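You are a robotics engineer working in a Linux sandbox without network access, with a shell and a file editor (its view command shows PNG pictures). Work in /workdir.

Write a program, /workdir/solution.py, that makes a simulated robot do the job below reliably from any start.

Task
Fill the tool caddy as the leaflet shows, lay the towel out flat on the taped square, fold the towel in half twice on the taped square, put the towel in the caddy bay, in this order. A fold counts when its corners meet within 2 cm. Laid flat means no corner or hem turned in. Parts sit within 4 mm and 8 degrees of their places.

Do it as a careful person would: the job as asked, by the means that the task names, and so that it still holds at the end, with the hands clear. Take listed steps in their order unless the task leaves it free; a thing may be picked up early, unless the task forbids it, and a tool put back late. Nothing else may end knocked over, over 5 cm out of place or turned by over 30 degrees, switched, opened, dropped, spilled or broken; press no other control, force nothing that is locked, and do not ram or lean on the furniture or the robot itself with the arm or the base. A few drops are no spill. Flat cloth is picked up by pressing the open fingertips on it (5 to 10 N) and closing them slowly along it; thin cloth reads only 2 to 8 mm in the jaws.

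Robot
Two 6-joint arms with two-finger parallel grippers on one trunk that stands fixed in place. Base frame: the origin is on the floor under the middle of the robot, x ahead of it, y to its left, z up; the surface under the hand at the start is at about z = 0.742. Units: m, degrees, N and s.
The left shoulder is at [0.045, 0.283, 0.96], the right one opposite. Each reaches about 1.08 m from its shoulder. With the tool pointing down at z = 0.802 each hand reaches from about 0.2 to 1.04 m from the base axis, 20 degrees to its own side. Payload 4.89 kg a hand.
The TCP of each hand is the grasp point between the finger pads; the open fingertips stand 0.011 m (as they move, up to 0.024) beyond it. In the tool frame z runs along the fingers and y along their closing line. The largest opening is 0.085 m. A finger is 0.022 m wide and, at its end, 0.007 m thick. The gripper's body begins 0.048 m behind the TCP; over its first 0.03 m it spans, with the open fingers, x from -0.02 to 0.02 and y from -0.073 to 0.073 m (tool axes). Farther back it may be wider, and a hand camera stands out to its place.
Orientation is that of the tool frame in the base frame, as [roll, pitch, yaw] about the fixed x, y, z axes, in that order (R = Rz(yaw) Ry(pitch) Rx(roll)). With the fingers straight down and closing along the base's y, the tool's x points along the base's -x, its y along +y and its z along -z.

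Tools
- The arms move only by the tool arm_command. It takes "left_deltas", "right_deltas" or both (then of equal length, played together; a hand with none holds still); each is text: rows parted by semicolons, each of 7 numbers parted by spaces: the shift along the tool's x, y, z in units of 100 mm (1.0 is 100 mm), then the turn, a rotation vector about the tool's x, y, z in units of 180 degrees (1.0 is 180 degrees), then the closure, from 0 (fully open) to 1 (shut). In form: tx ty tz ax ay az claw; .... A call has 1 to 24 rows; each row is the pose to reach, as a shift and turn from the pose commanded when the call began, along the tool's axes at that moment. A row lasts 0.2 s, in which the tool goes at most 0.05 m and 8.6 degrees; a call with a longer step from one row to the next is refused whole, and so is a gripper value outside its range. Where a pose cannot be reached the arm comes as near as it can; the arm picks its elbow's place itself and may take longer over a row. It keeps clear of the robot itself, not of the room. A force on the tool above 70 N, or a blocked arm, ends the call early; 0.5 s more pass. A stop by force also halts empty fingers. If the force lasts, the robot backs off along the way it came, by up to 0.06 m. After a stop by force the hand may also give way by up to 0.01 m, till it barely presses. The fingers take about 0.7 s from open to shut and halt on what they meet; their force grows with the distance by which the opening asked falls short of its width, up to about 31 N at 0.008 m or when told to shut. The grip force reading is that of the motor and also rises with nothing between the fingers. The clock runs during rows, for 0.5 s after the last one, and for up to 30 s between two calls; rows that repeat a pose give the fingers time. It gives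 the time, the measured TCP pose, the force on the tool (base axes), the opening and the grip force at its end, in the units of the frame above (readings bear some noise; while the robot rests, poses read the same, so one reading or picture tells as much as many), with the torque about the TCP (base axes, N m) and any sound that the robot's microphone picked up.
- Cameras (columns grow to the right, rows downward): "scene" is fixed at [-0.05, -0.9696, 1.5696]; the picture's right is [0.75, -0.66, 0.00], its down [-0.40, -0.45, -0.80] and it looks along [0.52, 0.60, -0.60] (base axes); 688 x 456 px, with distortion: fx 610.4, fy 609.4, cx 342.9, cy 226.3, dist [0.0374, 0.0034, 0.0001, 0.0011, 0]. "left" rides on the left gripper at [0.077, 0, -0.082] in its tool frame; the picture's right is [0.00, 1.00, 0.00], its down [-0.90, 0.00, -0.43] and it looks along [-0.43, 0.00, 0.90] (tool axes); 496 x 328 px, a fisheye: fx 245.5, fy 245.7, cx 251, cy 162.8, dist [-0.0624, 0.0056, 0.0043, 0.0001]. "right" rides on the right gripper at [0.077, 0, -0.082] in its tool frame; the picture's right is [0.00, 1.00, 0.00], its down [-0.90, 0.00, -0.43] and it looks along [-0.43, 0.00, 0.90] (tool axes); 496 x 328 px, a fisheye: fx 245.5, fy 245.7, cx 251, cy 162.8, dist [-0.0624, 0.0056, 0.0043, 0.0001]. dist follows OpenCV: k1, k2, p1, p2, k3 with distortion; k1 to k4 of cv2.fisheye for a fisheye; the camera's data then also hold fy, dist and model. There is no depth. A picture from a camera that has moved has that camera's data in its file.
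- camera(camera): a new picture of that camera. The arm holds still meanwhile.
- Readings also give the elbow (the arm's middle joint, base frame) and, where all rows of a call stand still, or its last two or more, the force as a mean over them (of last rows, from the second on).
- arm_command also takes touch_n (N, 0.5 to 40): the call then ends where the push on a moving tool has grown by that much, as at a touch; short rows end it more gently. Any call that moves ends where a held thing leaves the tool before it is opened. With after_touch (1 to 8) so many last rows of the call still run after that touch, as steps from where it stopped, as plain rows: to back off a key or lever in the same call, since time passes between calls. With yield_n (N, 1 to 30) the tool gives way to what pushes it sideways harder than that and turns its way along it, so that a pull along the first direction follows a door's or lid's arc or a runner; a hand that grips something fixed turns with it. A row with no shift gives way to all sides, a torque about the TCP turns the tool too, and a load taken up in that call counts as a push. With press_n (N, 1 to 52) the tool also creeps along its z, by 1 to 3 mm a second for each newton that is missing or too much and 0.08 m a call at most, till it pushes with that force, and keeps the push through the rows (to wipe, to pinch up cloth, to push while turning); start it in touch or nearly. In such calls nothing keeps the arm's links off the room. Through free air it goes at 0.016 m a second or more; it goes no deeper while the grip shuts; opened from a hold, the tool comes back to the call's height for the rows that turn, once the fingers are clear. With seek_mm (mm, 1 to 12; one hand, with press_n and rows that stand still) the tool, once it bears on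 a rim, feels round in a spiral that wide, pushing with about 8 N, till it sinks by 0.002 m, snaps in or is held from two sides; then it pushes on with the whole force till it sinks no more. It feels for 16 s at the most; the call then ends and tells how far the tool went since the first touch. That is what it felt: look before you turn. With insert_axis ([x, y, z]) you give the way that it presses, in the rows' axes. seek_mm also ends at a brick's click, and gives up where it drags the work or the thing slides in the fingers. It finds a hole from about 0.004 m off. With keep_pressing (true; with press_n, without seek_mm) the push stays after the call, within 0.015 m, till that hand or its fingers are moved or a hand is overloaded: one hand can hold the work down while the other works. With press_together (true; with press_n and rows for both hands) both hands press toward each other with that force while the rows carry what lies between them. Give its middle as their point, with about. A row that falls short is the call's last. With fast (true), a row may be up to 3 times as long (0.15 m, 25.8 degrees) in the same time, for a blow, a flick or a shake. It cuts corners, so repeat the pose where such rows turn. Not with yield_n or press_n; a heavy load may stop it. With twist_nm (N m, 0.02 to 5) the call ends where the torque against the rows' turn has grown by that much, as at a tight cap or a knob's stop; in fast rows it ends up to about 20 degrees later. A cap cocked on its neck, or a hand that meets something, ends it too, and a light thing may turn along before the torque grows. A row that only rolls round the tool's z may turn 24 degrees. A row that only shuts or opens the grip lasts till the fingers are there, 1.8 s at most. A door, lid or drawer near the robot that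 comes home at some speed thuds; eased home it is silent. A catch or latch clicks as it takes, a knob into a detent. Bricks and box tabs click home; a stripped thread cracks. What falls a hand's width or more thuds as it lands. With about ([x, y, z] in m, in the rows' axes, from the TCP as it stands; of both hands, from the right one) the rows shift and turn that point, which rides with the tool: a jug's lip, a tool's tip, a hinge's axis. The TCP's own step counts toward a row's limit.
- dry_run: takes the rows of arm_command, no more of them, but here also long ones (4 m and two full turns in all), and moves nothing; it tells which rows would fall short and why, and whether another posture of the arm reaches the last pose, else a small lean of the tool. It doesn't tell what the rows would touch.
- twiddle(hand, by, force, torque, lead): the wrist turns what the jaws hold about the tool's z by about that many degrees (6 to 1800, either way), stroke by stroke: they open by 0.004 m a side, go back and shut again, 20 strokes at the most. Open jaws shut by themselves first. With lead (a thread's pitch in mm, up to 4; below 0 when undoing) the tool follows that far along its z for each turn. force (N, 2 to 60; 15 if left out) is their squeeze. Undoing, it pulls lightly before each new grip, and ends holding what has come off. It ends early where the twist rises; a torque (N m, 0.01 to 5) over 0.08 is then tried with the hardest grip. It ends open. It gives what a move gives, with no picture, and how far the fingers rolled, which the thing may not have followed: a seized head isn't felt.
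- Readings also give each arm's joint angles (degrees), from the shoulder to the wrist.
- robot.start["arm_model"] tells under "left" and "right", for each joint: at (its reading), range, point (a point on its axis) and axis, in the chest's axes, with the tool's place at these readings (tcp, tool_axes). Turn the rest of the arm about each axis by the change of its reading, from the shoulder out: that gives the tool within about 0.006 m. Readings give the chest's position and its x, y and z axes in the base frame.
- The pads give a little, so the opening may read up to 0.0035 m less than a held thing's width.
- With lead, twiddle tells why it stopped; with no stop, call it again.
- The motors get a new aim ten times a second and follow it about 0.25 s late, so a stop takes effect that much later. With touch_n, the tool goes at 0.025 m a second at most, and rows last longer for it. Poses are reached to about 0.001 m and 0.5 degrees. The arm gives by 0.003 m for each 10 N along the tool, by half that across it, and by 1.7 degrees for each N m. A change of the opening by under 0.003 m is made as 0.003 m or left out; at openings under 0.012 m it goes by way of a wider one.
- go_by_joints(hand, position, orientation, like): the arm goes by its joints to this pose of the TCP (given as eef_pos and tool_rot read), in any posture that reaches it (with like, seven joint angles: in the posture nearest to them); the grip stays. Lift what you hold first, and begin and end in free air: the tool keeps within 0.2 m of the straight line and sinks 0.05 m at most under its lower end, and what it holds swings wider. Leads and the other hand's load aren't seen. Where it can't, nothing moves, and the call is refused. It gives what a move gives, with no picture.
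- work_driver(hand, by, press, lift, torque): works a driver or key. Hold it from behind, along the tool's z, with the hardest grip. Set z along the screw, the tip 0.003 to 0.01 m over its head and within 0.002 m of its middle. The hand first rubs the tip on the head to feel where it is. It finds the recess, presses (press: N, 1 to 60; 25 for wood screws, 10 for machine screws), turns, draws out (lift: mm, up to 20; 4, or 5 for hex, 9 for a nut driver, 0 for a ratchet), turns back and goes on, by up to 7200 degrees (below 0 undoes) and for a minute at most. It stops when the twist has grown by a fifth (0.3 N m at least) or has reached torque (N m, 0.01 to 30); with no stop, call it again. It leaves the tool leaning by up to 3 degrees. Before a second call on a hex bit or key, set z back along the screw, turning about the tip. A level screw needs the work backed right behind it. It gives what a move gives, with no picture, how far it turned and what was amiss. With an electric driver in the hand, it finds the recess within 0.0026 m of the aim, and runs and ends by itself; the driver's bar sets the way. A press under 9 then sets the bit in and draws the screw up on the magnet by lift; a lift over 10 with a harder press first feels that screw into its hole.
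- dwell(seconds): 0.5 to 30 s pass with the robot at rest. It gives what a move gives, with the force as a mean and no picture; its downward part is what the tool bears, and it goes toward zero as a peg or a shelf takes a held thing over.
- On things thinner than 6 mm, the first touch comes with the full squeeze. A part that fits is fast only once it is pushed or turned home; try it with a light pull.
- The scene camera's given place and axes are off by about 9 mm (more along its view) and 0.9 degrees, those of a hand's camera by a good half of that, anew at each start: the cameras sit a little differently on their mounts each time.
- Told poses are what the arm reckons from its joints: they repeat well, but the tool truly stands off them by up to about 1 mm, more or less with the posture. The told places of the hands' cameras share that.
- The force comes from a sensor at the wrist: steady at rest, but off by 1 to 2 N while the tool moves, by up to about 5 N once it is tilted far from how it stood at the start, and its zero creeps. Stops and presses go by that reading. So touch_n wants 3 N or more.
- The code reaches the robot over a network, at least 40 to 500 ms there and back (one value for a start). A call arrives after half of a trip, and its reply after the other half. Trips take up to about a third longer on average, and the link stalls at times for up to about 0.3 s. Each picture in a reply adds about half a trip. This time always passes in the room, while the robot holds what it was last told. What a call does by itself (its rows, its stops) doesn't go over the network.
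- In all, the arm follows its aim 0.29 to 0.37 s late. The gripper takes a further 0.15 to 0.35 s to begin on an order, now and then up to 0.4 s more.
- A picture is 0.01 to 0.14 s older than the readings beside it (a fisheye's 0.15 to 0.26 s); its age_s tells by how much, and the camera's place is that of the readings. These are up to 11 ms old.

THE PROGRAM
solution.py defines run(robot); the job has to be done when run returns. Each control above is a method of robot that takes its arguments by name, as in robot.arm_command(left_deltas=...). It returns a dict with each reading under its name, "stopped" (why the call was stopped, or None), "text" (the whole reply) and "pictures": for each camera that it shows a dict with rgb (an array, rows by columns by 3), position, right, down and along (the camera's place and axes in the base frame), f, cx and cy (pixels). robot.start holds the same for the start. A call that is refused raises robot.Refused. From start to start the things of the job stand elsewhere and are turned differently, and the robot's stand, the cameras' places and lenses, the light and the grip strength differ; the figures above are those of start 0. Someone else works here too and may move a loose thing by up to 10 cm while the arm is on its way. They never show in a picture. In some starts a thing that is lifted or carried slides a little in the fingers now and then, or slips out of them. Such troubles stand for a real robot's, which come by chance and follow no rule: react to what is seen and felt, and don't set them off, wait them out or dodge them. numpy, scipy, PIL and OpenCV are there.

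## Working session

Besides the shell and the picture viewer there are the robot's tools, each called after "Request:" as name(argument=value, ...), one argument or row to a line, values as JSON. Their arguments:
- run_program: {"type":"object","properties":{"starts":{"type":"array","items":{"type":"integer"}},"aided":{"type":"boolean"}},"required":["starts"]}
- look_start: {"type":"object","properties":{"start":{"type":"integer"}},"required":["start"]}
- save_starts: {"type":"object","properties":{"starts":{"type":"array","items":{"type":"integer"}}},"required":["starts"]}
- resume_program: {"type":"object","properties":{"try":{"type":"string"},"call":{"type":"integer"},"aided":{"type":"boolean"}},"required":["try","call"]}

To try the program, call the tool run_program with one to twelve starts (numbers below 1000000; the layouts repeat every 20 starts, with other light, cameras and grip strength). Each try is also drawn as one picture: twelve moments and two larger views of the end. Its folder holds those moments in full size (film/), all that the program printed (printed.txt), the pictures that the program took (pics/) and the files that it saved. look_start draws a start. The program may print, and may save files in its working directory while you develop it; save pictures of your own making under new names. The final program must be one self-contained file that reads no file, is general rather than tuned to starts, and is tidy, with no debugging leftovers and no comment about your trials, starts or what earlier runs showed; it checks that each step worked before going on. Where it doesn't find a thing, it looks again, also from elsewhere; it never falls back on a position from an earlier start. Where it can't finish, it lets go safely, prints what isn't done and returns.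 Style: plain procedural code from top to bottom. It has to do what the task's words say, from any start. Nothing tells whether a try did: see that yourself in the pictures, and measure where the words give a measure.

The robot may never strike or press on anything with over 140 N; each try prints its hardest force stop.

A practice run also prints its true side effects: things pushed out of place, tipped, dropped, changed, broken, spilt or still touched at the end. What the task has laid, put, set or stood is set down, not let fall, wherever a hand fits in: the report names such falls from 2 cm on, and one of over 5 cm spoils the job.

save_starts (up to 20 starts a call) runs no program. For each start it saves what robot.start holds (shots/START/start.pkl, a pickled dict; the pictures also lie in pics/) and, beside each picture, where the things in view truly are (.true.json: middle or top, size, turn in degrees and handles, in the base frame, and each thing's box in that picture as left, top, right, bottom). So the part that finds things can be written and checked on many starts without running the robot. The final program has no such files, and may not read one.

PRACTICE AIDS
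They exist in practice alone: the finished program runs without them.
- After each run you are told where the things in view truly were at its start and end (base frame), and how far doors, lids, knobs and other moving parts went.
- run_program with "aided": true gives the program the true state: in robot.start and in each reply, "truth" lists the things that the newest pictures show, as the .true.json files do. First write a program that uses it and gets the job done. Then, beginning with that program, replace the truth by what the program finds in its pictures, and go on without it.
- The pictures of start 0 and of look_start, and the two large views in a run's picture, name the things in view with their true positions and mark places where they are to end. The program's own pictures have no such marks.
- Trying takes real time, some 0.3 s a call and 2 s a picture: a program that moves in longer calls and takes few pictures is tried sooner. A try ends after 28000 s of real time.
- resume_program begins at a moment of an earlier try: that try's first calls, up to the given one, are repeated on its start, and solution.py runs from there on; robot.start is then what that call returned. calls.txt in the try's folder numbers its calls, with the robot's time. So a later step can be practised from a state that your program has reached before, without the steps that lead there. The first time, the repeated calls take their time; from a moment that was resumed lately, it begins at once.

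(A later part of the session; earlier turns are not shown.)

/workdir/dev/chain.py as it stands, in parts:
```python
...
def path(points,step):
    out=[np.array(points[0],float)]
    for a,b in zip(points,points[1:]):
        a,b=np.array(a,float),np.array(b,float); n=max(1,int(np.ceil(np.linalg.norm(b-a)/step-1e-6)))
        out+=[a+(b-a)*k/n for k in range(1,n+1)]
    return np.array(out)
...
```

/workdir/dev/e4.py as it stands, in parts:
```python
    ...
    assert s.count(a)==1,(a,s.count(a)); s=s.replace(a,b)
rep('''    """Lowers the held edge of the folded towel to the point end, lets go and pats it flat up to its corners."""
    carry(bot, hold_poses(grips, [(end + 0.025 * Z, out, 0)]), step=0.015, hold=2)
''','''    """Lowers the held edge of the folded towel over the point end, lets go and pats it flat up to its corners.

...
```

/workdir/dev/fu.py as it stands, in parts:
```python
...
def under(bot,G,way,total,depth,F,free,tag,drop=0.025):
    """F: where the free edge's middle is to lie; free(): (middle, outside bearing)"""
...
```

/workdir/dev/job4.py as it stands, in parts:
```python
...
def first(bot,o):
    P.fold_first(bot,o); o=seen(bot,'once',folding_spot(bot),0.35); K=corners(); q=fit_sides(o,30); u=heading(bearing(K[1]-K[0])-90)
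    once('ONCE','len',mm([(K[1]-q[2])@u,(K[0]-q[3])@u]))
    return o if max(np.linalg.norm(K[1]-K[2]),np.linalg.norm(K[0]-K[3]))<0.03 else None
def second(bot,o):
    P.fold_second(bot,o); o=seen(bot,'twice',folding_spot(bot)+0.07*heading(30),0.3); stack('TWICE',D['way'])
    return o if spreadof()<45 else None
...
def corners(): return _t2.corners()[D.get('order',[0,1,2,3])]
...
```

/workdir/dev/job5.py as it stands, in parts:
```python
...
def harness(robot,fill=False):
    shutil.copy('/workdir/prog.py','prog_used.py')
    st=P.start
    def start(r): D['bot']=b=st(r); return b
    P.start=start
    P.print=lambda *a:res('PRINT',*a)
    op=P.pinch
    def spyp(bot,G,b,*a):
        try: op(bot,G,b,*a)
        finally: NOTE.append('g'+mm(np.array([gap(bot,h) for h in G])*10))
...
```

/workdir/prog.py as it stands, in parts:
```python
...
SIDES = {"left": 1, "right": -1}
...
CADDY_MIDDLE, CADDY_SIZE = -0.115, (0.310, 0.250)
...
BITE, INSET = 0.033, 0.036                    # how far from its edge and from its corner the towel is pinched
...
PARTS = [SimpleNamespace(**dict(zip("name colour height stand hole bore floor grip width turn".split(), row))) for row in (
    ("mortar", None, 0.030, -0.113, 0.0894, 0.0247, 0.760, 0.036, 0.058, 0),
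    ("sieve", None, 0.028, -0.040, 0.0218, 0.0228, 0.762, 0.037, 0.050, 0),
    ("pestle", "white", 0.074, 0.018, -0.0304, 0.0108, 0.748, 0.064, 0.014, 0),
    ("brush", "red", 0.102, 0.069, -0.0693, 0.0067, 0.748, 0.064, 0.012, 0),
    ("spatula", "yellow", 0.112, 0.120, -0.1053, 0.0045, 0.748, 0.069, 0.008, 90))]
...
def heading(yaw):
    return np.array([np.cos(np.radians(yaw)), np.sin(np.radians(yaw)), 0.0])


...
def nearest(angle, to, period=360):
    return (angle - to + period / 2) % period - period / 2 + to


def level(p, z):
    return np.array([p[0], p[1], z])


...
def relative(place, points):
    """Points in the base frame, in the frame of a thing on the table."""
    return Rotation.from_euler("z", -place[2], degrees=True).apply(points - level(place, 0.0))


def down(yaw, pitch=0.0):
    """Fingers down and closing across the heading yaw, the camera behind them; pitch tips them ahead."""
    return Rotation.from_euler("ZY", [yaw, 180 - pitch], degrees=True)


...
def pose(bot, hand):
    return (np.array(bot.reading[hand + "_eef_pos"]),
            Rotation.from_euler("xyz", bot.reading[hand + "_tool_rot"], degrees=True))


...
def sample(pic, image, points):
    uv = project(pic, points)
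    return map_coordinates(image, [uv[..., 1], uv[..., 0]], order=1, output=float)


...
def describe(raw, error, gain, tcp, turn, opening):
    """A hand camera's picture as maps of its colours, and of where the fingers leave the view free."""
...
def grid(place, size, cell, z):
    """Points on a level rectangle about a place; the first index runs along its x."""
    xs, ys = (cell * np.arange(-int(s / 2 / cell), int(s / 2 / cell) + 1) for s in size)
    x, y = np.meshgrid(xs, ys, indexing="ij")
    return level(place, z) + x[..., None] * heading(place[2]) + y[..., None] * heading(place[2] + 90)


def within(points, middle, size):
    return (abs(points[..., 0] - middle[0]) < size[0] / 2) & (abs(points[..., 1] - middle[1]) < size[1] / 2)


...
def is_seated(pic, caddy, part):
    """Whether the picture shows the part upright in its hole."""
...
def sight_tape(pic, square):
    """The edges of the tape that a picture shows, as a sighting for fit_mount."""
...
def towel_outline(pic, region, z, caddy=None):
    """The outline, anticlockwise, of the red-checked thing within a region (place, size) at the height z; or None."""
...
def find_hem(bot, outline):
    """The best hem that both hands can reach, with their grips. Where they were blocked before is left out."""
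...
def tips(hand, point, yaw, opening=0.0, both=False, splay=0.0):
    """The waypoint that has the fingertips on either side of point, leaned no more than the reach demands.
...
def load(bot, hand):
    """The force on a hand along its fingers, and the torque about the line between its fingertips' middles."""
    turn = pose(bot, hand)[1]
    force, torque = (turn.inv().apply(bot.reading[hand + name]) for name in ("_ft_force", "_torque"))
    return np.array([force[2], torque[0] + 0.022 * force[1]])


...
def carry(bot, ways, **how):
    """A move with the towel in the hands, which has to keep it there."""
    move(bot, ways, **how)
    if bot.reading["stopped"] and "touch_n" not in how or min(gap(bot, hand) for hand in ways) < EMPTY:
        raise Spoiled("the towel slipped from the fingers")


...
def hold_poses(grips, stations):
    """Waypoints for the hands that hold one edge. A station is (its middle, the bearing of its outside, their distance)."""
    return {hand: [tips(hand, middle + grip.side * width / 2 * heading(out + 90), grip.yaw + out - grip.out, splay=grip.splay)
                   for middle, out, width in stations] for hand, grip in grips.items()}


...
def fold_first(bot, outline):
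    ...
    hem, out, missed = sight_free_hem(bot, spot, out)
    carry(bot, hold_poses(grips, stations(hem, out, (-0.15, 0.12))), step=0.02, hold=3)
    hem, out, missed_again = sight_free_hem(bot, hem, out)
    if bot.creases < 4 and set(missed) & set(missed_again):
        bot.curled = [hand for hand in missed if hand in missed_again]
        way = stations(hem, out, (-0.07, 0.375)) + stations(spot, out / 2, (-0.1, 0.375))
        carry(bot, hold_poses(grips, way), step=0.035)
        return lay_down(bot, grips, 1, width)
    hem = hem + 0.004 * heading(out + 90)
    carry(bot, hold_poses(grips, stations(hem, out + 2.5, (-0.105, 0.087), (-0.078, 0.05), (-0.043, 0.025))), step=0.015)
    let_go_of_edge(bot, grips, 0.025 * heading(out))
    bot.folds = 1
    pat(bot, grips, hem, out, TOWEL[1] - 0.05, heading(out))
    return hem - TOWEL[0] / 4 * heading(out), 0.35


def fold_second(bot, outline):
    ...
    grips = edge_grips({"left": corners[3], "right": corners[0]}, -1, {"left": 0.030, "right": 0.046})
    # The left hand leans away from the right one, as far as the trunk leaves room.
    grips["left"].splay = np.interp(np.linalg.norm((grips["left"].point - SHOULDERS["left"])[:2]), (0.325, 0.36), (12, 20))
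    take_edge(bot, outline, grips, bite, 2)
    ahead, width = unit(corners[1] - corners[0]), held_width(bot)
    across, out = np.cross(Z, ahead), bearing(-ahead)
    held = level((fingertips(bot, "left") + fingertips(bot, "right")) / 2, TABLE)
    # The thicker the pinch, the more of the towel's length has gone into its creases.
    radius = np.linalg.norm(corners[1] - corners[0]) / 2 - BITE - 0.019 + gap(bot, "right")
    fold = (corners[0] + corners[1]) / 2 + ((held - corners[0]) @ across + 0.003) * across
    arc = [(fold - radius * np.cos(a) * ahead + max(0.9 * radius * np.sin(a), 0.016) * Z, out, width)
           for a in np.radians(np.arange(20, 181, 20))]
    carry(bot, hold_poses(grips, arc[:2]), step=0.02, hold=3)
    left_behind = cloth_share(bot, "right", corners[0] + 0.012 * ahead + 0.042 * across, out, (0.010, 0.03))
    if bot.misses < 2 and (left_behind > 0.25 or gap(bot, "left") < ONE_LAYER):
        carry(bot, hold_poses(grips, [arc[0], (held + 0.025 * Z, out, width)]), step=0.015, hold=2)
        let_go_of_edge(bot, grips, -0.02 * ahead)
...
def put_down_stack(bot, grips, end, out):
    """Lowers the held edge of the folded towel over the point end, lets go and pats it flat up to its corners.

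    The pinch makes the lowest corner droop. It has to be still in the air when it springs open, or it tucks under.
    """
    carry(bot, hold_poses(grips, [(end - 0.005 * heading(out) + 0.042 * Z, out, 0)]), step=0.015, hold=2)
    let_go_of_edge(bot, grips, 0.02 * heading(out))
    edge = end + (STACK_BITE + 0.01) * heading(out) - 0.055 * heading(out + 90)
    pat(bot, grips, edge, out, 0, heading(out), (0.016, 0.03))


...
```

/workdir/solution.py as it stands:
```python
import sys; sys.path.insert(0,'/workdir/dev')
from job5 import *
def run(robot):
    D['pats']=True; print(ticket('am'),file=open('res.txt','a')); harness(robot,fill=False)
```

```bash
cd /workdir; cat > dev/e5.py <<'EOF'
s=open('/workdir/prog.py').read()
def rep(a,b):
    global s
    assert s.count(a)==1,(a,s.count(a)); s=s.replace(a,b)
rep('''    """Lowers the held edge of the folded towel over the point end, lets go and pats it flat up to its corners.

    The pinch makes the lowest corner droop. It has to be still in the air when it springs open, or it tucks under.
    """
    carry(bot, hold_poses(grips, [(end - 0.005 * heading(out) + 0.042 * Z, out, 0)]), step=0.015, hold=2)
''','''    """Lowers the held edge of the folded towel to the point end, lets go and pats it flat up to its corners."""
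    carry(bot, hold_poses(grips, [(end + 0.028 * Z, out, 0)]), step=0.015, hold=2)
''')
rep('''    hem = hem + 0.004 * heading(out + 90)
''','''    # The upper layer is set a little back from the near end, so that the next pinch meets the lower one first.
    hem = hem + 0.0055 * heading(out + 90)
''')
rep("/ 2 - BITE - 0.019 + gap","/ 2 - bite - 0.019 + gap")
open('/workdir/prog.py','w').write(s)
EOF
python3 dev/e5.py; awk 'length>125{print FILENAME":"FNR": "$0}' prog.py
```

```text
prog.py:476:     shafts = grid(level(foot, 0), (0.014, 0.014), 0.001, foot[2]).reshape(-1, 1, 3) + np.outer(np.arange(0.028, 0.056, 0.002), Z)
prog.py:698:     clear = (sample(pic, pic.yellow * pic.free, seen + 0.006 * across) > 0.5) & (sample(pic, pic.green * pic.free, seen - 0.007 * across) > 0.5)
prog.py:724:     table = cv2.morphologyEx((sample(pic, pic.green + pic.yellow, ground) > 0.5).astype(np.uint8), cv2.MORPH_OPEN, np.ones((5, 5)))
prog.py:731:             cloth &= ~within(relative(caddy, hiding.reshape(-1, 3)), (CADDY_MIDDLE, 0), np.add(CADDY_SIZE, 0.008)).reshape(cloth.shape)
prog.py:736:     rim = max(cv2.findContours((labels == checks.argmax() + 1).astype(np.uint8), cv2.RETR_EXTERNAL, cv2.CHAIN_APPROX_NONE)[0], key=len)
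prog.py:790:     score = first.score + second.score - notch / 0.03 + 0.3 * min(abs(np.sin(np.radians(line))), 0.5) + 0.3 * facing * favoured
prog.py:808:         grips[hand] = SimpleNamespace(point=level(stretch.mean(axis=0), TABLE), out=out, yaw=out - 90 * side, side=side, splay=0)
prog.py:917:                if abs(nearest(corner.inward - inward, 0)) < 25 and np.linalg.norm(corner.tip - expected) < 0.06 and corner.score > 0.3]
prog.py:970:         turn = min((Rotation.from_rotvec(side * angle * axis, degrees=True) * down(yaw, splay) for side in (1, -1)), key=stretch)
prog.py:1030:         halfway = (pose(bot, hand)[0] + above[0]) / 2, down(nearest(grip.yaw, -90 * SIDES[hand]) / 2 + 20 * (hand == "right"))
prog.py:1062:             ways[hand].append((tcp - (opening - reached) / 2 * heading(grip.out), turn * Rotation.from_rotvec(roll * X), asked))
prog.py:1108:     return {hand: [tips(hand, middle + grip.side * width / 2 * heading(out + 90), grip.yaw + out - grip.out, splay=grip.splay)
```

```bash
cd /workdir; cat > dev/e6.py <<'EOF'
s=open('/workdir/prog.py').read()
def rep(a,b):
    global s
    assert s.count(a)==1,(a,s.count(a)); s=s.replace(a,b)
rep('''    shafts = grid(level(foot, 0), (0.014, 0.014), 0.001, foot[2]).reshape(-1, 1, 3) + np.outer(np.arange(0.028, 0.056, 0.002), Z)
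''','''    feet = grid(level(foot, 0), (0.014, 0.014), 0.001, foot[2]).reshape(-1, 1, 3)
    shafts = feet + np.outer(np.arange(0.028, 0.056, 0.002), Z)
''')
rep('''seen + 0.006 * across) > 0.5) & (sample(pic, pic.green * pic.free, seen - 0.007 * across) > 0.5)
''','''seen + 0.006 * across) > 0.5)
             & (sample(pic, pic.green * pic.free, seen - 0.007 * across) > 0.5))
''')
rep("clear = (sample(pic, pic.yellow * pic.free","clear = ((sample(pic, pic.yellow * pic.free")
rep('''    table = cv2.morphologyEx((sample(pic, pic.green + pic.yellow, ground) > 0.5).astype(np.uint8), cv2.MORPH_OPEN, np.ones((5, 5)))
''','''    table = (sample(pic, pic.green + pic.yellow, ground) > 0.5).astype(np.uint8)
    table = cv2.morphologyEx(table, cv2.MORPH_OPEN, np.ones((5, 5)))
''')
rep('''            cloth &= ~within(relative(caddy, hiding.reshape(-1, 3)), (CADDY_MIDDLE, 0), np.add(CADDY_SIZE, 0.008)).reshape(cloth.shape)
''','''            hidden = within(relative(caddy, hiding.reshape(-1, 3)), (CADDY_MIDDLE, 0), np.add(CADDY_SIZE, 0.008))
            cloth &= ~hidden.reshape(cloth.shape)
''')
rep('''    rim = max(cv2.findContours((labels == checks.argmax() + 1).astype(np.uint8), cv2.RETR_EXTERNAL, cv2.CHAIN_APPROX_NONE)[0], key=len)
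''','''    towel = (labels == checks.argmax() + 1).astype(np.uint8)
    rim = max(cv2.findContours(towel, cv2.RETR_EXTERNAL, cv2.CHAIN_APPROX_NONE)[0], key=len)
''')
rep('''    score = first.score + second.score - notch / 0.03 + 0.3 * min(abs(np.sin(np.radians(line))), 0.5) + 0.3 * facing * favoured
''','''    score = (first.score + second.score - notch / 0.03 + 0.3 * min(abs(np.sin(np.radians(line))), 0.5)
             + 0.3 * facing * favoured)
''')
rep('''TABLE), out=out, yaw=out - 90 * side, side=side, splay=0)
''','''TABLE), out=out, yaw=out - 90 * side,
                                      side=side, splay=0)
''')
rep('''< 25 and np.linalg.norm(corner.tip - expected) < 0.06 and corner.score > 0.3]
''','''< 25 and np.linalg.norm(corner.tip - expected) < 0.06
               and corner.score > 0.3]
''')
rep('''        turn = min((Rotation.from_rotvec(side * angle * axis, degrees=True) * down(yaw, splay) for side in (1, -1)), key=stretch)
''','''        leans = (Rotation.from_rotvec(side * angle * axis, degrees=True) for side in (1, -1))
        turn = min((lean * down(yaw, splay) for lean in leans), key=stretch)
''')
rep('''        halfway = (pose(bot, hand)[0] + above[0]) / 2, down(nearest(grip.yaw, -90 * SIDES[hand]) / 2 + 20 * (hand == "right"))
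''','''        half_turn = down(nearest(grip.yaw, -90 * SIDES[hand]) / 2 + 20 * (hand == "right"))
        halfway = (pose(bot, hand)[0] + above[0]) / 2, half_turn
''')
rep('''            ways[hand].append((tcp - (opening - reached) / 2 * heading(grip.out), turn * Rotation.from_rotvec(roll * X), asked))
''','''            shift = (opening - reached) / 2 * heading(grip.out)
            ways[hand].append((tcp - shift, turn * Rotation.from_rotvec(roll * X), asked))
''')
rep('''heading(out + 90), grip.yaw + out - grip.out, splay=grip.splay)
                   for middle, out, width in stations] for hand, grip in grips.items()}
''','''heading(out + 90), grip.yaw + out - grip.out,
                        splay=grip.splay) for middle, out, width in stations] for hand, grip in grips.items()}
''')
open('/workdir/prog.py','w').write(s)
EOF
cp prog.py dev/prog_pre.py; python3 dev/e6.py; awk 'length>125{print FILENAME":"FNR": "$0}' prog.py; python3 -m pyflakes prog.py 2>&1 | head; sed -n 470,480p prog.py; sed -n 722,744p prog.py
cat > dev/chk.py <<'EOF'
import sys,glob,pickle; sys.path.insert(0,'/workdir'); sys.path.insert(0,'/workdir/dev')
import numpy as np, prog as A, prog_pre as B
from scipy.spatial.transform import Rotation
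for tag in ('left_look','left_once','left_calibrate_left'):
    f=sorted(glob.glob('/workdir/runs/095_start676/p*_%s.pkl'%tag))[-1]; d=pickle.load(open(f,'rb')); h=d['cam']; r=d['r']; o=[]
    for M in (A,B):
        pic=M.describe(d['pic'],d['mount'],d['gain'],np.array(r[h+'_eef_pos']),Rotation.from_euler('xyz',r[h+'_tool_rot'],degrees=True),r[h+'_finger_gap'])
        cad=np.array([0.67,-0.24,-2.0]); q=M.towel_outline(pic,((*pic.position[:2],0),(0.7,0.7)),0.744,cad)
        st=M.sight_tape(pic,np.array([0.6,0.16,0.0])); 
        from types import SimpleNamespace as S
        hem=M.find_hem(S(favoured=1,blocked=[],caddy=cad,square=np.array([0.6,0.16,0])),q) if tag=='left_look' else None
        o.append((repr(q.sum() if q is not None else None),repr([np.sum(x) for x in st if isinstance(x,np.ndarray)]),repr(hem.score if hem else 0),[M.is_seated(pic,cad,p) for p in M.PARTS[2:]],repr(M.tips('right',np.array([0.9,0.3,0.75]),100,0.05,True,5)[0])))
    print(o[0]==o[1],o[0])
EOF
python3 dev/chk.py
```

```text
python3.13: No module named pyflakes
def is_seated(pic, caddy, part):
    """Whether the picture shows the part upright in its hole."""
    foot = placed(caddy, [0, part.hole, part.floor])
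    if part.colour is None:
        seen = find_bowl(pic, part, foot, 0.015, part.floor)
        return seen is not None and np.linalg.norm(seen - foot) < 0.007
    feet = grid(level(foot, 0), (0.014, 0.014), 0.001, foot[2]).reshape(-1, 1, 3)
    shafts = feet + np.outer(np.arange(0.028, 0.056, 0.002), Z)
    return sample(pic, getattr(pic, part.colour), shafts).mean(axis=1).max() > 0.5



def towel_outline(pic, region, z, caddy=None):
    """The outline, anticlockwise, of the red-checked thing within a region (place, size) at the height z; or None."""
    ground = grid(*region, CELL, z)
    table = (sample(pic, pic.green + pic.yellow, ground) > 0.5).astype(np.uint8)
    table = cv2.morphologyEx(table, cv2.MORPH_OPEN, np.ones((5, 5)))
    if table.any():
        cv2.fillConvexPoly(table, cv2.convexHull(cv2.findNonZero(table)), 1)
    cloth = (sample(pic, pic.cloth * pic.free, ground) > 0.5) & (table > 0)
    if caddy is not None:
        for rim in (TABLE, BLOCK_TOP):
            hiding = pic.position + (ground - pic.position) * (rim - pic.position[2]) / (z - pic.position[2])
            hidden = within(relative(caddy, hiding.reshape(-1, 3)), (CADDY_MIDDLE, 0), np.add(CADDY_SIZE, 0.008))
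            cloth &= ~hidden.reshape(cloth.shape)
    count, labels = cv2.connectedComponents(cv2.morphologyEx(cloth.astype(np.uint8), cv2.MORPH_OPEN, np.ones((3, 3))))
    checks = np.bincount(labels.ravel(), sample(pic, pic.red, ground).ravel(), count)[1:] * CELL ** 2
    if count < 2 or checks.max() < 2e-5:
        return None
    towel = (labels == checks.argmax() + 1).astype(np.uint8)
    rim = max(cv2.findContours(towel, cv2.RETR_EXTERNAL, cv2.CHAIN_APPROX_NONE)[0], key=len)
    return resampled(ground[rim[:, 0, 1], rim[:, 0, 0]])


True ('np.float64(1302.1295480965896)', '[np.float64(421.40100000000007), np.float64(204.86), np.float64(-1.0)]', 'np.float64(2.7613826718486365)', [np.False_, np.False_, np.False_], 'array([0.90285998, 0.28378026, 0.77224642])')
True ('np.float64(910.7052818989807)', '[np.float64(345.0135), np.float64(171.90500000000003), np.float64(-22.0)]', '0', [np.False_, np.False_, np.False_], 'array([0.90285998, 0.28378026, 0.77224642])')
True ('np.float64(804.4803016240162)', '[np.float64(307.6025), np.float64(157.94200000000004), np.float64(-4.0)]', '0', [np.False_, np.False_, np.False_], 'array([0.90285998, 0.28378026, 0.77224642])')
```

```bash
cd /workdir; cp prog.py solution.py; cp prog.py dev/prog_096.py; python3 -c "import solution"
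```

```text
(no output)
```

Request:
run_program(
  starts=[692,693,694,695,696,697,698,699,700,701,702,703],
)

```text
start 692: the program ran to its end; ended at 591 s after 311 calls; force stops 0; side effects: none; picture: runs/096_start692/film.png
truly, at the start (base frame, m): tool caddy middle [0.461, -0.128, 0.756], turned -94.0 degrees; agate mortar middle [0.338, -0.327, 0.761], turned -89.0 degrees; brass sieve middle [0.411, -0.326, 0.76], turned -89.0 degrees; agate pestle middle [0.469, -0.325, 0.783], turned -89.0 degrees; powder brush middle [0.52, -0.324, 0.797], turned -89.0 degrees; micro spatula middle [0.571, -0.323, 0.802], turned -89.0 degrees; towel middle [0.404, 0.161, 0.759], its own corners [[0.346, 0.117, 0.743], [0.35, 0.208, 0.75], [0.454, 0.306, 0.744], [0.504, 0.074, 0.743]], 33% lying open; taped square top [0.5, 0.26, 0.742], turned -90.0 degrees; caddy bay top [0.424, -0.126, 0.746], turned -94.0 degrees; grinding kit leaflet middle [0.765, -0.224, 0.875], turned -93.0 degrees; white drying tray middle [0.451, -0.325, 0.754], turned -89.0 degrees
truly, at the end (base frame, m): tool caddy middle [0.459, -0.128, 0.756], turned -94.0 degrees; agate mortar middle [0.58, -0.046, 0.775], turned -3.0 degrees; brass sieve middle [0.574, -0.113, 0.776], turned -3.0 degrees; agate pestle middle [0.572, -0.166, 0.785], turned -4.0 degrees; powder brush middle [0.569, -0.205, 0.799], turned -3.0 degrees; micro spatula middle [0.566, -0.24, 0.804], turned -95.0 degrees; towel middle [0.418, -0.124, 0.753], its own corners [[0.486, -0.209, 0.761], [0.473, -0.189, 0.747], [0.5, -0.193, 0.747], [0.492, -0.205, 0.755]], 25% lying open; taped square top [0.5, 0.26, 0.742], turned -90.0 degrees; caddy bay top [0.422, -0.125, 0.746],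 turned -94.0 degrees; white drying tray middle [0.451, -0.325, 0.754], turned -89.0 degrees; grinding kit leaflet middle [0.765, -0.224, 0.875], turned -93.0 degrees
The caddy is filled, and the towel lies in its bay, folded twice.

start 693: the program ran to its end; ended at 482 s after 259 calls; force stops 0; side effects: none; picture: runs/096_start693/film.png
truly, at the start (base frame, m): tool caddy middle [0.474, -0.273, 0.756], turned -83.0 degrees; agate mortar middle [0.377, -0.475, 0.761], turned -90.0 degrees; brass sieve middle [0.45, -0.475, 0.76], turned -90.0 degrees; agate pestle middle [0.508, -0.475, 0.783], turned -90.0 degrees; powder brush middle [0.559, -0.475, 0.797], turned -90.0 degrees; micro spatula middle [0.61, -0.475, 0.802], turned -90.0 degrees; towel middle [0.453, 0.022, 0.758], its own corners [[0.393, -0.031, 0.743], [0.412, 0.093, 0.767], [0.476, 0.177, 0.743], [0.557, -0.067, 0.743]], 34% lying open; taped square top [0.55, 0.11, 0.742], turned -90.0 degrees; caddy bay top [0.438, -0.277, 0.746], turned -83.0 degrees; white drying tray middle [0.49, -0.475, 0.754], turned -90.0 degrees; grinding kit leaflet middle [0.802, -0.348, 0.875], turned -94.0 degrees
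truly, at the end (base frame, m): tool caddy middle [0.473, -0.272, 0.756], turned -83.0 degrees; agate mortar middle [0.576, -0.168, 0.775], turned 6.0 degrees; brass sieve middle [0.583, -0.237, 0.776], turned 6.0 degrees; agate pestle middle [0.59, -0.287, 0.785], turned 7.0 degrees; powder brush middle [0.595, -0.326, 0.799], turned 7.0 degrees; micro spatula middle [0.599, -0.363, 0.804], turned -83.0 degrees; towel middle [0.436, -0.275, 0.751], its own corners [[0.52, -0.343, 0.756], [0.517, -0.346, 0.747], [0.524, -0.345, 0.749], [0.525, -0.339, 0.754]], 26% lying open; taped square top [0.55, 0.11, 0.742], turned -90.0 degrees; caddy bay top [0.436, -0.276, 0.746], turned -83.0 degrees; white drying tray middle [0.49, -0.475, 0.754], turned -90.0 degrees; grinding kit leaflet middle [0.802, -0.348, 0.875], turned -94.0 degrees
The caddy is filled, and the towel lies in its bay, folded twice.

start 694: the program ran to its end; ended at 465 s after 224 calls; force stops 0; side effects: none; picture: runs/096_start694/film.png
truly, at the start (base frame, m): tool caddy middle [0.587, -0.17, 0.756], turned -87.0 degrees; agate mortar middle [0.475, -0.381, 0.761], turned -86.0 degrees; brass sieve middle [0.548, -0.375, 0.76], turned -86.0 degrees; agate pestle middle [0.606, -0.371, 0.783], turned -86.0 degrees; powder brush middle [0.656, -0.367, 0.797], turned -86.0 degrees; micro spatula middle [0.707, -0.363, 0.802], turned -86.0 degrees; towel middle [0.594, 0.152, 0.758], its own corners [[0.543, 0.095, 0.743], [0.514, 0.178, 0.744], [0.6, 0.307, 0.743], [0.693, 0.071, 0.743]], 32% lying open; taped square top [0.65, 0.21, 0.742], turned -90.0 degrees; caddy bay top [0.55, -0.172, 0.746], turned -87.0 degrees; white drying tray middle [0.588, -0.372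, 0.754], turned -86.0 degrees; grinding kit leaflet middle [0.915, -0.261, 0.875], turned -79.0 degrees
truly, at the end (base frame, m): tool caddy middle [0.587, -0.17, 0.756], turned -87.0 degrees; agate mortar middle [0.696, -0.075, 0.775], turned 4.0 degrees; brass sieve middle [0.7, -0.142, 0.776], turned 3.0 degrees; agate pestle middle [0.702, -0.194, 0.785], turned 13.0 degrees; powder brush middle [0.705, -0.233, 0.799], turned 4.0 degrees; micro spatula middle [0.707, -0.269, 0.804], turned -87.0 degrees; towel middle [0.554, -0.17, 0.753], its own corners [[0.633, -0.244, 0.754], [0.631, -0.244, 0.747], [0.638, -0.242, 0.748], [0.637, -0.24, 0.752]], 25% lying open; taped square top [0.65, 0.21, 0.742], turned -90.0 degrees; caddy bay top [0.55, -0.172, 0.746], turned -87.0 degrees; white drying tray middle [0.588, -0.372, 0.754], turned -86.0 degrees; grinding kit leaflet middle [0.915, -0.261, 0.875], turned -79.0 degrees
The caddy is filled, and the towel lies in its bay, folded twice.

start 695: the program ran to its end; ended at 405 s after 229 calls; force stops 0; side effects: none; picture: runs/096_start695/film.png
truly, at the start (base frame, m): tool caddy middle [0.485, -0.073, 0.756], turned -90.0 degrees; agate mortar middle [0.38, -0.28, 0.761], turned -85.0 degrees; brass sieve middle [0.452, -0.273, 0.76], turned -85.0 degrees; agate pestle middle [0.51, -0.268, 0.783], turned -85.0 degrees; powder brush middle [0.561, -0.263, 0.797], turned -85.0 degrees; micro spatula middle [0.612, -0.259, 0.802], turned -85.0 degrees; towel middle [0.524, 0.289, 0.759], its own corners [[0.472, 0.219, 0.743], [0.515, 0.357, 0.744], [0.541, 0.442, 0.743], [0.606, 0.214, 0.743]], 30% lying open; taped square top [0.55, 0.31, 0.742], turned -90.0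 degrees; caddy bay top [0.448, -0.073, 0.746], turned -90.0 degrees; grinding kit leaflet middle [0.797, -0.072, 0.875], turned -83.0 degrees; white drying tray middle [0.492, -0.269, 0.754], turned -85.0 degrees
truly, at the end (base frame, m): tool caddy middle [0.484, -0.072, 0.756], turned -90.0 degrees; agate mortar middle [0.599, 0.017, 0.775], turned 6.0 degrees; brass sieve middle [0.599, -0.05, 0.776], turned -1.0 degrees; agate pestle middle [0.599, -0.102, 0.785], turned -1.0 degrees; powder brush middle [0.599, -0.142, 0.799], turned 0.0 degrees; micro spatula middle [0.598, -0.177, 0.804], turned -91.0 degrees; towel middle [0.453, -0.071, 0.752], its own corners [[0.527, -0.151, 0.755], [0.52, -0.15, 0.747], [0.531, -0.15, 0.748], [0.529, -0.151, 0.752]], 25% lying open; taped square top [0.55, 0.31, 0.742], turned -90.0 degrees; caddy bay top [0.448, -0.072, 0.746], turned -90.0 degrees; white drying tray middle [0.492, -0.268, 0.754], turned -85.0 degrees; grinding kit leaflet middle [0.803, -0.072, 0.875], turned -85.0 degrees
The caddy is filled, and the towel lies in its bay, folded twice.

start 696: the program ran to its end; ended at 488 s after 228 calls; force stops 0; side effects: none; picture: runs/096_start696/film.png
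truly, at the start (base frame, m): tool caddy middle [0.556, -0.236, 0.756], turned -92.0 degrees; agate mortar middle [0.427, -0.425, 0.761], turned -90.0 degrees; brass sieve middle [0.5, -0.425, 0.76], turned -90.0 degrees; agate pestle middle [0.558, -0.425, 0.783], turned -90.0 degrees; powder brush middle [0.609, -0.425, 0.797], turned -90.0 degrees; micro spatula middle [0.66, -0.425, 0.802], turned -90.0 degrees; towel middle [0.538, 0.106, 0.761], its own corners [[0.503, 0.057, 0.743], [0.474, 0.144, 0.763], [0.528, 0.254, 0.743], [0.649, 0.052, 0.743]], 31% lying open; taped square top [0.6, 0.16, 0.742], turned -90.0 degrees; caddy bay top [0.52, -0.235, 0.746], turned -92.0 degrees; white drying tray middle [0.54, -0.425, 0.754], turned -90.0 degrees; grinding kit leaflet middle [0.88, -0.246, 0.875], turned -75.0 degrees
truly, at the end (base frame, m): tool caddy middle [0.554, -0.237, 0.756], turned -92.0 degrees; agate mortar middle [0.673, -0.152, 0.775], turned -2.0 degrees; brass sieve middle [0.671, -0.219, 0.776], turned -2.0 degrees; agate pestle middle [0.668, -0.271, 0.785], turned -2.0 degrees; powder brush middle [0.667, -0.31, 0.799], turned -2.0 degrees; micro spatula middle [0.666, -0.346, 0.804], turned -92.0 degrees; towel middle [0.526, -0.236, 0.752], its own corners [[0.594, -0.315, 0.759], [0.588, -0.323, 0.747], [0.594, -0.321, 0.747], [0.61, -0.31, 0.754]], 26% lying open; taped square top [0.6, 0.16, 0.742], turned -90.0 degrees; caddy bay top [0.518, -0.236, 0.746], turned -92.0 degrees; white drying tray middle [0.54, -0.425, 0.754], turned -90.0 degrees; grinding kit leaflet middle [0.88, -0.246, 0.875], turned -75.0 degrees
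The caddy is filled, and the towel lies in its bay, folded twice.

start 697: the program ran to its end; ended at 534 s after 305 calls; force stops 0; side effects: none; picture: runs/096_start697/film.png
truly, at the start (base frame, m): tool caddy middle [0.656, -0.13, 0.756], turned -86.0 degrees; agate mortar middle [0.527, -0.325, 0.761], turned -90.0 degrees; brass sieve middle [0.6, -0.325, 0.76], turned -90.0 degrees; agate pestle middle [0.658, -0.325, 0.783], turned -90.0 degrees; powder brush middle [0.709, -0.325, 0.797], turned -90.0 degrees; micro spatula middle [0.76, -0.325, 0.802], turned -90.0 degrees; towel middle [0.584, 0.196, 0.758], its own corners [[0.53, 0.137, 0.743], [0.538, 0.246, 0.762], [0.601, 0.358, 0.743], [0.66, 0.127, 0.743]], 32% lying open; taped square top [0.7, 0.26, 0.742], turned -90.0 degrees; caddy bay top [0.62, -0.132, 0.746], turned -86.0 degrees; white drying tray middle [0.64, -0.325, 0.754], turned -90.0 degrees
truly, at the end (base frame, m): tool caddy middle [0.655, -0.13, 0.756], turned -87.0 degrees; agate mortar middle [0.765, -0.033, 0.775], turned 9.0 degrees; brass sieve middle [0.769, -0.101, 0.776], turned 4.0 degrees; agate pestle middle [0.772, -0.152, 0.785], turned 4.0 degrees; powder brush middle [0.774, -0.191, 0.799], turned 3.0 degrees; micro spatula middle [0.777, -0.227, 0.804], turned -86.0 degrees; towel middle [0.616, -0.124, 0.752], its own corners [[0.692, -0.189, 0.751], [0.678, -0.21, 0.747], [0.689, -0.207, 0.747], [0.707, -0.19, 0.75]], 26% lying open; taped square top [0.7, 0.26, 0.742], turned -90.0 degrees; caddy bay top [0.618, -0.132, 0.746], turned -87.0 degrees; white drying tray middle [0.64, -0.323, 0.754], turned -90.0 degrees; grinding kit leaflet middle [0.998, -0.183, 0.875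], turned -104.0 degrees
The caddy is filled, and the towel lies in its bay, folded twice.

start 698: the program ran to its end; ended at 448 s after 238 calls; force stops 0; side effects: none; picture: runs/096_start698/film.png
truly, at the start (base frame, m): tool caddy middle [0.602, -0.076, 0.756], turned -89.0 degrees; agate mortar middle [0.48, -0.279, 0.761], turned -91.0 degrees; brass sieve middle [0.553, -0.28, 0.76], turned -91.0 degrees; agate pestle middle [0.611, -0.281, 0.783], turned -91.0 degrees; powder brush middle [0.662, -0.281, 0.797], turned -91.0 degrees; micro spatula middle [0.713, -0.282, 0.802], turned -91.0 degrees; towel middle [0.532, 0.276, 0.758], its own corners [[0.473, 0.215, 0.743], [0.475, 0.334, 0.756], [0.536, 0.431, 0.743], [0.63, 0.196, 0.743]], 33% lying open; taped square top [0.65, 0.31, 0.742], turned -90.0 degrees; caddy bay top [0.566, -0.077, 0.746], turned -89.0 degrees; white drying tray middle [0.593, -0.28, 0.754], turned -91.0 degrees
truly, at the end (base frame, m): tool caddy middle [0.603, -0.076, 0.756], turned -89.0 degrees; agate mortar middle [0.715, 0.017, 0.775], turned 2.0 degrees; brass sieve middle [0.717, -0.051, 0.776], turned 9.0 degrees; agate pestle middle [0.717, -0.103, 0.785], turned 8.0 degrees; powder brush middle [0.719, -0.142, 0.799], turned -17.0 degrees; micro spatula middle [0.719, -0.178, 0.804], turned -89.0 degrees; towel middle [0.571, -0.08, 0.75], its own corners [[0.649, -0.153, 0.755], [0.646, -0.155, 0.747], [0.649, -0.16, 0.749], [0.652, -0.155, 0.751]], 26% lying open; taped square top [0.65, 0.31, 0.742], turned -90.0 degrees; caddy bay top [0.566, -0.077, 0.746], turned -89.0 degrees; white drying tray middle [0.593, -0.28, 0.754], turned -91.0 degrees; grinding kit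 leaflet middle [0.928, -0.083, 0.875], turned -99.0 degrees
The caddy is filled, and the towel lies in its bay, folded twice.

start 699: the program ran to its end; ended at 433 s after 243 calls; force stops 0; side effects: none; picture: runs/096_start699/film.png
truly, at the start (base frame, m): tool caddy middle [0.563, -0.135, 0.756], turned -90.0 degrees; agate mortar middle [0.477, -0.325, 0.761], turned -90.0 degrees; brass sieve middle [0.55, -0.325, 0.76], turned -90.0 degrees; agate pestle middle [0.608, -0.325, 0.783], turned -90.0 degrees; powder brush middle [0.659, -0.325, 0.797], turned -90.0 degrees; micro spatula middle [0.71, -0.325, 0.802], turned -90.0 degrees; towel middle [0.624, 0.205, 0.759], its own corners [[0.56, 0.149, 0.743], [0.554, 0.249, 0.76], [0.66, 0.366, 0.743], [0.717, 0.119, 0.743]], 35% lying open; taped square top [0.65, 0.26, 0.742], turned -90.0 degrees; caddy bay top [0.527, -0.135, 0.746], turned -90.0 degrees; white drying tray middle [0.59, -0.325, 0.754], turned -90.0 degrees; grinding kit leaflet middle [0.923, -0.193, 0.875], turned -70.0 degrees
truly, at the end (base frame, m): tool caddy middle [0.563, -0.135, 0.756], turned -90.0 degrees; agate mortar middle [0.679, -0.044, 0.775], turned 0.0 degrees; brass sieve middle [0.679, -0.112, 0.776], turned -5.0 degrees; agate pestle middle [0.679, -0.164, 0.785], turned 1.0 degrees; powder brush middle [0.679, -0.203, 0.799], turned 0.0 degrees; micro spatula middle [0.679, -0.24, 0.804], turned -89.0 degrees; towel middle [0.521, -0.135, 0.753], its own corners [[0.594, -0.217, 0.753], [0.583, -0.212, 0.747], [0.599, -0.209, 0.747], [0.599, -0.215, 0.751]], 25% lying open; taped square top [0.65, 0.26, 0.742], turned -90.0 degrees; caddy bay top [0.527, -0.135, 0.746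], turned -90.0 degrees; white drying tray middle [0.59, -0.325, 0.754], turned -90.0 degrees; grinding kit leaflet middle [0.923, -0.193, 0.875], turned -70.0 degrees
The caddy is filled, and the towel lies in its bay, folded twice.

start 700: the program ran to its end; ended at 515 s after 239 calls; force stops 0; side effects: none; picture: runs/096_start700/film.png
truly, at the start (base frame, m): tool caddy middle [0.571, -0.225, 0.756], turned -93.0 degrees; agate mortar middle [0.483, -0.423, 0.761], turned -94.0 degrees; brass sieve middle [0.556, -0.428, 0.76], turned -94.0 degrees; agate pestle middle [0.614, -0.432, 0.783], turned -94.0 degrees; powder brush middle [0.664, -0.436, 0.797], turned -94.0 degrees; micro spatula middle [0.715, -0.439, 0.802], turned -94.0 degrees; towel middle [0.616, 0.096, 0.76], its own corners [[0.59, 0.02, 0.743], [0.549, 0.112, 0.743], [0.603, 0.226, 0.743], [0.725, 0.074, 0.743]], 30% lying open; taped square top [0.65, 0.16, 0.742], turned -90.0 degrees; caddy bay top [0.534, -0.223, 0.746], turned -93.0 degrees; grinding kit leaflet middle [0.891, -0.361, 0.875], turned -95.0 degrees; white drying tray middle [0.596, -0.431, 0.754], turned -94.0 degrees
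truly, at the end (base frame, m): tool caddy middle [0.57, -0.224, 0.756], turned -92.0 degrees; agate mortar middle [0.688, -0.139, 0.775], turned 3.0 degrees; brass sieve middle [0.686, -0.207, 0.776], turned 3.0 degrees; agate pestle middle [0.683, -0.258, 0.785], turned 7.0 degrees; powder brush middle [0.682, -0.297, 0.799], turned -3.0 degrees; micro spatula middle [0.68, -0.334, 0.804], turned -93.0 degrees; towel middle [0.525, -0.22, 0.752], its own corners [[0.597, -0.303, 0.753], [0.599, -0.292, 0.747], [0.608, -0.289, 0.747], [0.599, -0.303, 0.75]], 25% lying open; taped square top [0.65, 0.16, 0.742], turned -90.0 degrees; caddy bay top [0.534, -0.223, 0.746], turned -92.0 degrees; white drying tray middle [0.595, -0.431, 0.754], turned -94.0 degrees; grinding kit leaflet middle [0.891, -0.361, 0.875], turned -95.0 degrees
The caddy is filled, and the towel lies in its bay, folded twice.

start 701: the program ran to its end; ended at 421 s after 229 calls; force stops 0; side effects: none; picture: runs/096_start701/film.png
truly, at the start (base frame, m): tool caddy middle [0.624, -0.077, 0.756], turned -93.0 degrees; agate mortar middle [0.478, -0.285, 0.761], turned -90.0 degrees; brass sieve middle [0.551, -0.286, 0.76], turned -90.0 degrees; agate pestle middle [0.609, -0.286, 0.783], turned -90.0 degrees; powder brush middle [0.66, -0.286, 0.797], turned -90.0 degrees; micro spatula middle [0.711, -0.286, 0.802], turned -90.0 degrees; towel middle [0.535, 0.241, 0.759], its own corners [[0.491, 0.153, 0.743], [0.51, 0.292, 0.751], [0.501, 0.405, 0.743], [0.678, 0.206, 0.743]], 36% lying open; taped square top [0.65, 0.31, 0.742], turned -90.0 degrees; caddy bay top [0.588, -0.075, 0.746], turned -93.0 degrees; white drying tray middle [0.591,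 -0.286, 0.754], turned -90.0 degrees; grinding kit leaflet middle [0.919, -0.189, 0.875], turned -88.0 degrees
truly, at the end (base frame, m): tool caddy middle [0.624, -0.077, 0.756], turned -93.0 degrees; agate mortar middle [0.744, 0.005, 0.775], turned -3.0 degrees; brass sieve middle [0.739, -0.062, 0.776], turned -4.0 degrees; agate pestle middle [0.737, -0.113, 0.785], turned -3.0 degrees; powder brush middle [0.735, -0.153, 0.799], turned -3.0 degrees; micro spatula middle [0.733, -0.188, 0.804], turned -93.0 degrees; towel middle [0.585, -0.073, 0.754], its own corners [[0.655, -0.159, 0.756], [0.656, -0.149, 0.747], [0.665, -0.146, 0.748], [0.659, -0.155, 0.753]], 25% lying open; taped square top [0.65, 0.31, 0.742], turned -90.0 degrees; caddy bay top [0.587, -0.075, 0.746], turned -93.0 degrees; white drying tray middle [0.591, -0.286, 0.754], turned -90.0 degrees; grinding kit leaflet middle [0.919, -0.189, 0.875], turned -88.0 degrees
The caddy is filled, and the towel lies in its bay, folded twice.

start 702: the program ran to its end; ended at 514 s after 257 calls; force stops 0; side effects: none; picture: runs/096_start702/film.png
truly, at the start (base frame, m): tool caddy middle [0.447, -0.068, 0.756], turned -161.0 degrees; agate mortar middle [0.327, -0.325, 0.761], turned -90.0 degrees; brass sieve middle [0.4, -0.325, 0.76], turned -90.0 degrees; agate pestle middle [0.458, -0.325, 0.783], turned -90.0 degrees; powder brush middle [0.509, -0.325, 0.797], turned -90.0 degrees; micro spatula middle [0.56, -0.325, 0.802], turned -90.0 degrees; towel middle [0.4, 0.183, 0.759], its own corners [[0.331, 0.112, 0.743], [0.33, 0.197, 0.762], [0.423, 0.341, 0.743], [0.489, 0.111, 0.764]], 33% lying open; taped square top [0.5, 0.26, 0.742], turned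 -90.0 degrees; caddy bay top [0.435, -0.034, 0.746], turned -161.0 degrees; grinding kit leaflet middle [0.755, -0.2, 0.875], turned -98.0 degrees; white drying tray middle [0.44, -0.325, 0.754], turned -90.0 degrees
truly, at the end (base frame, m): tool caddy middle [0.446, -0.068, 0.756], turned -161.0 degrees; agate mortar middle [0.568, -0.147, 0.775], turned -71.0 degrees; brass sieve middle [0.504, -0.169, 0.776], turned -71.0 degrees; agate pestle middle [0.455, -0.186, 0.785], turned -71.0 degrees; powder brush middle [0.419, -0.2, 0.799], turned -69.0 degrees; micro spatula middle [0.384, -0.211, 0.804], turned -161.0 degrees; towel middle [0.441, -0.03, 0.752], its own corners [[0.532, -0.078, 0.753], [0.527, -0.097, 0.747], [0.528, -0.094, 0.748], [0.55, -0.063, 0.747]], 27% lying open; taped square top [0.5, 0.26, 0.742], turned -90.0 degrees; caddy bay top [0.434, -0.034, 0.746], turned -161.0 degrees; white drying tray middle [0.44, -0.325, 0.754], turned -90.0 degrees; grinding kit leaflet middle [0.755, -0.2, 0.875], turned -98.0 degrees
The caddy is filled, and the towel lies in its bay, folded twice.

start 703: the program ran to its end; ended at 424 s after 224 calls; force stops 0; side effects: none; picture: runs/096_start703/film.png
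truly, at the start (base frame, m): tool caddy middle [0.522, -0.098, 0.756], turned 178.0 degrees; agate mortar middle [0.377, -0.325, 0.761], turned -90.0 degrees; brass sieve middle [0.45, -0.325, 0.76], turned -90.0 degrees; agate pestle middle [0.508, -0.325, 0.783], turned -90.0 degrees; powder brush middle [0.559, -0.325, 0.797], turned -90.0 degrees; micro spatula middle [0.61, -0.325, 0.802], turned -90.0 degrees; towel middle [0.438, 0.155, 0.758], its own corners [[0.396, 0.101, 0.743], [0.373, 0.196, 0.757], [0.438, 0.306, 0.743], [0.537, 0.076, 0.743]], 32% lying open; taped square top [0.55, 0.26, 0.742], turned -90.0 degrees; caddy bay top [0.524, -0.062, 0.746], turned 178.0 degrees; grinding kit leaflet middle [0.825, -0.132, 0.875], turned -96.0 degrees; white drying tray middle [0.49, -0.325, 0.754], turned -90.0 degrees
truly, at the end (base frame, m): tool caddy middle [0.521, -0.098, 0.756], turned 178.0 degrees; agate mortar middle [0.606, -0.217, 0.775], turned -93.0 degrees; brass sieve middle [0.538, -0.213, 0.776], turned -92.0 degrees; agate pestle middle [0.486, -0.212, 0.785], turned -93.0 degrees; powder brush middle [0.447, -0.21, 0.799], turned -92.0 degrees; micro spatula middle [0.412, -0.208, 0.804], turned 178.0 degrees; towel middle [0.523, -0.059, 0.755], its own corners [[0.593, -0.144, 0.756], [0.585, -0.139, 0.747], [0.593, -0.141, 0.749], [0.596, -0.139, 0.752]], 24% lying open; taped square top [0.55, 0.26, 0.742], turned -90.0 degrees; caddy bay top [0.522, -0.061, 0.746], turned 178.0 degrees; grinding kit leaflet middle [0.825, -0.132, 0.875], turned -96.0 degrees; white drying tray middle [0.49, -0.326, 0.754], turned -90.0 degrees
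The caddy is filled, and the towel lies in its bay, folded twice.
```

```bash
cd /workdir; cat > dev/ends096.py <<'EOF'
import numpy as np
E={692:[[0.486,-0.209,0.761],[0.473,-0.189,0.747],[0.5,-0.193,0.747],[0.492,-0.205,0.755]],
693:[[0.52,-0.343,0.756],[0.517,-0.346,0.747],[0.524,-0.345,0.749],[0.525,-0.339,0.754]],
694:[[0.633,-0.244,0.754],[0.631,-0.244,0.747],[0.638,-0.242,0.748],[0.637,-0.24,0.752]],
695:[[0.527,-0.151,0.755],[0.52,-0.15,0.747],[0.531,-0.15,0.748],[0.529,-0.151,0.752]],
696:[[0.594,-0.315,0.759],[0.588,-0.323,0.747],[0.594,-0.321,0.747],[0.61,-0.31,0.754]],
697:[[0.692,-0.189,0.751],[0.678,-0.21,0.747],[0.689,-0.207,0.747],[0.707,-0.19,0.75]],
698:[[0.649,-0.153,0.755],[0.646,-0.155,0.747],[0.649,-0.16,0.749],[0.652,-0.155,0.751]],
699:[[0.594,-0.217,0.753],[0.583,-0.212,0.747],[0.599,-0.209,0.747],[0.599,-0.215,0.751]],
700:[[0.597,-0.303,0.753],[0.599,-0.292,0.747],[0.608,-0.289,0.747],[0.599,-0.303,0.75]],
701:[[0.655,-0.159,0.756],[0.656,-0.149,0.747],[0.665,-0.146,0.748],[0.659,-0.155,0.753]],
702:[[0.532,-0.078,0.753],[0.527,-0.097,0.747],[0.528,-0.094,0.748],[0.55,-0.063,0.747]],
703:[[0.593,-0.144,0.756],[0.585,-0.139,0.747],[0.593,-0.141,0.749],[0.596,-0.139,0.752]]}
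for s,K in E.items():
    K=np.array(K); print(s,'%.1f'%(1000*max(np.linalg.norm(a-b) for a in K for b in K)),[np.round(1000*(K[i]-K[1])).astype(int).tolist() for i in (2,3,0)])
EOF
python3 dev/ends096.py; for s in 692 696 697 702; do echo $s $(ls runs/096_start$s/pics | tail -32 | tr '\n' ' ' | sed 's/.png//g;s/[0-9]*_[a-z]*.json//g'); done; tail -3 runs/096_start692/calls.txt
```

```text
692 27.7 [[27, -4, 0], [19, -16, 8], [13, -20, 14]]
693 12.7 [[7, 1, 2], [8, 7, 7], [3, 3, 9]]
694 8.8 [[7, 2, 1], [6, 4, 5], [2, 0, 7]]
695 11.0 [[11, 0, 1], [9, -1, 5], [7, -1, 8]]
696 26.5 [[6, 2, 0], [22, 13, 7], [6, 8, 12]]
697 35.4 [[11, 3, 0], [29, 20, 3], [14, 21, 4]]
698 9.2 [[3, -5, 2], [6, 0, 4], [3, 2, 8]]
699 16.8 [[16, 3, 0], [16, -3, 4], [11, -5, 6]]
700 18.8 [[9, 3, 0], [0, -11, 3], [-2, -11, 6]]
701 18.2 [[9, 3, 1], [3, -6, 6], [-1, -10, 9]]
702 41.0 [[1, 3, 1], [23, 34, 0], [5, 19, 6]]
703 13.0 [[8, -2, 2], [11, 0, 5], [8, -5, 9]]
692 269_left 272_left 273_right 282_left 283_right 285_left 286_right 301_left 304_left 305_right 312_right 329_left 331_left 334_left 341_left 358_left
696 178_left 181_left 182_right 191_left 192_right 195_left 196_right 211_left 215_left 216_right 222_right 240_left 242_left 246_left 252_left 270_left
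697 245_left 246_right 252_right 268_left 271_left 272_right 278_right 296_left 298_left 301_left 308_left 321_left 324_left 327_left 333_left 349_left
702 210_left 213_left 214_right 224_left 225_right 227_left 228_right 243_left 247_left 248_right 254_right 272_left 274_left 277_left 284_left 301_left
309 586.8 s arm_command
310 590.4 s arm_command
311 590.6 s camera
```

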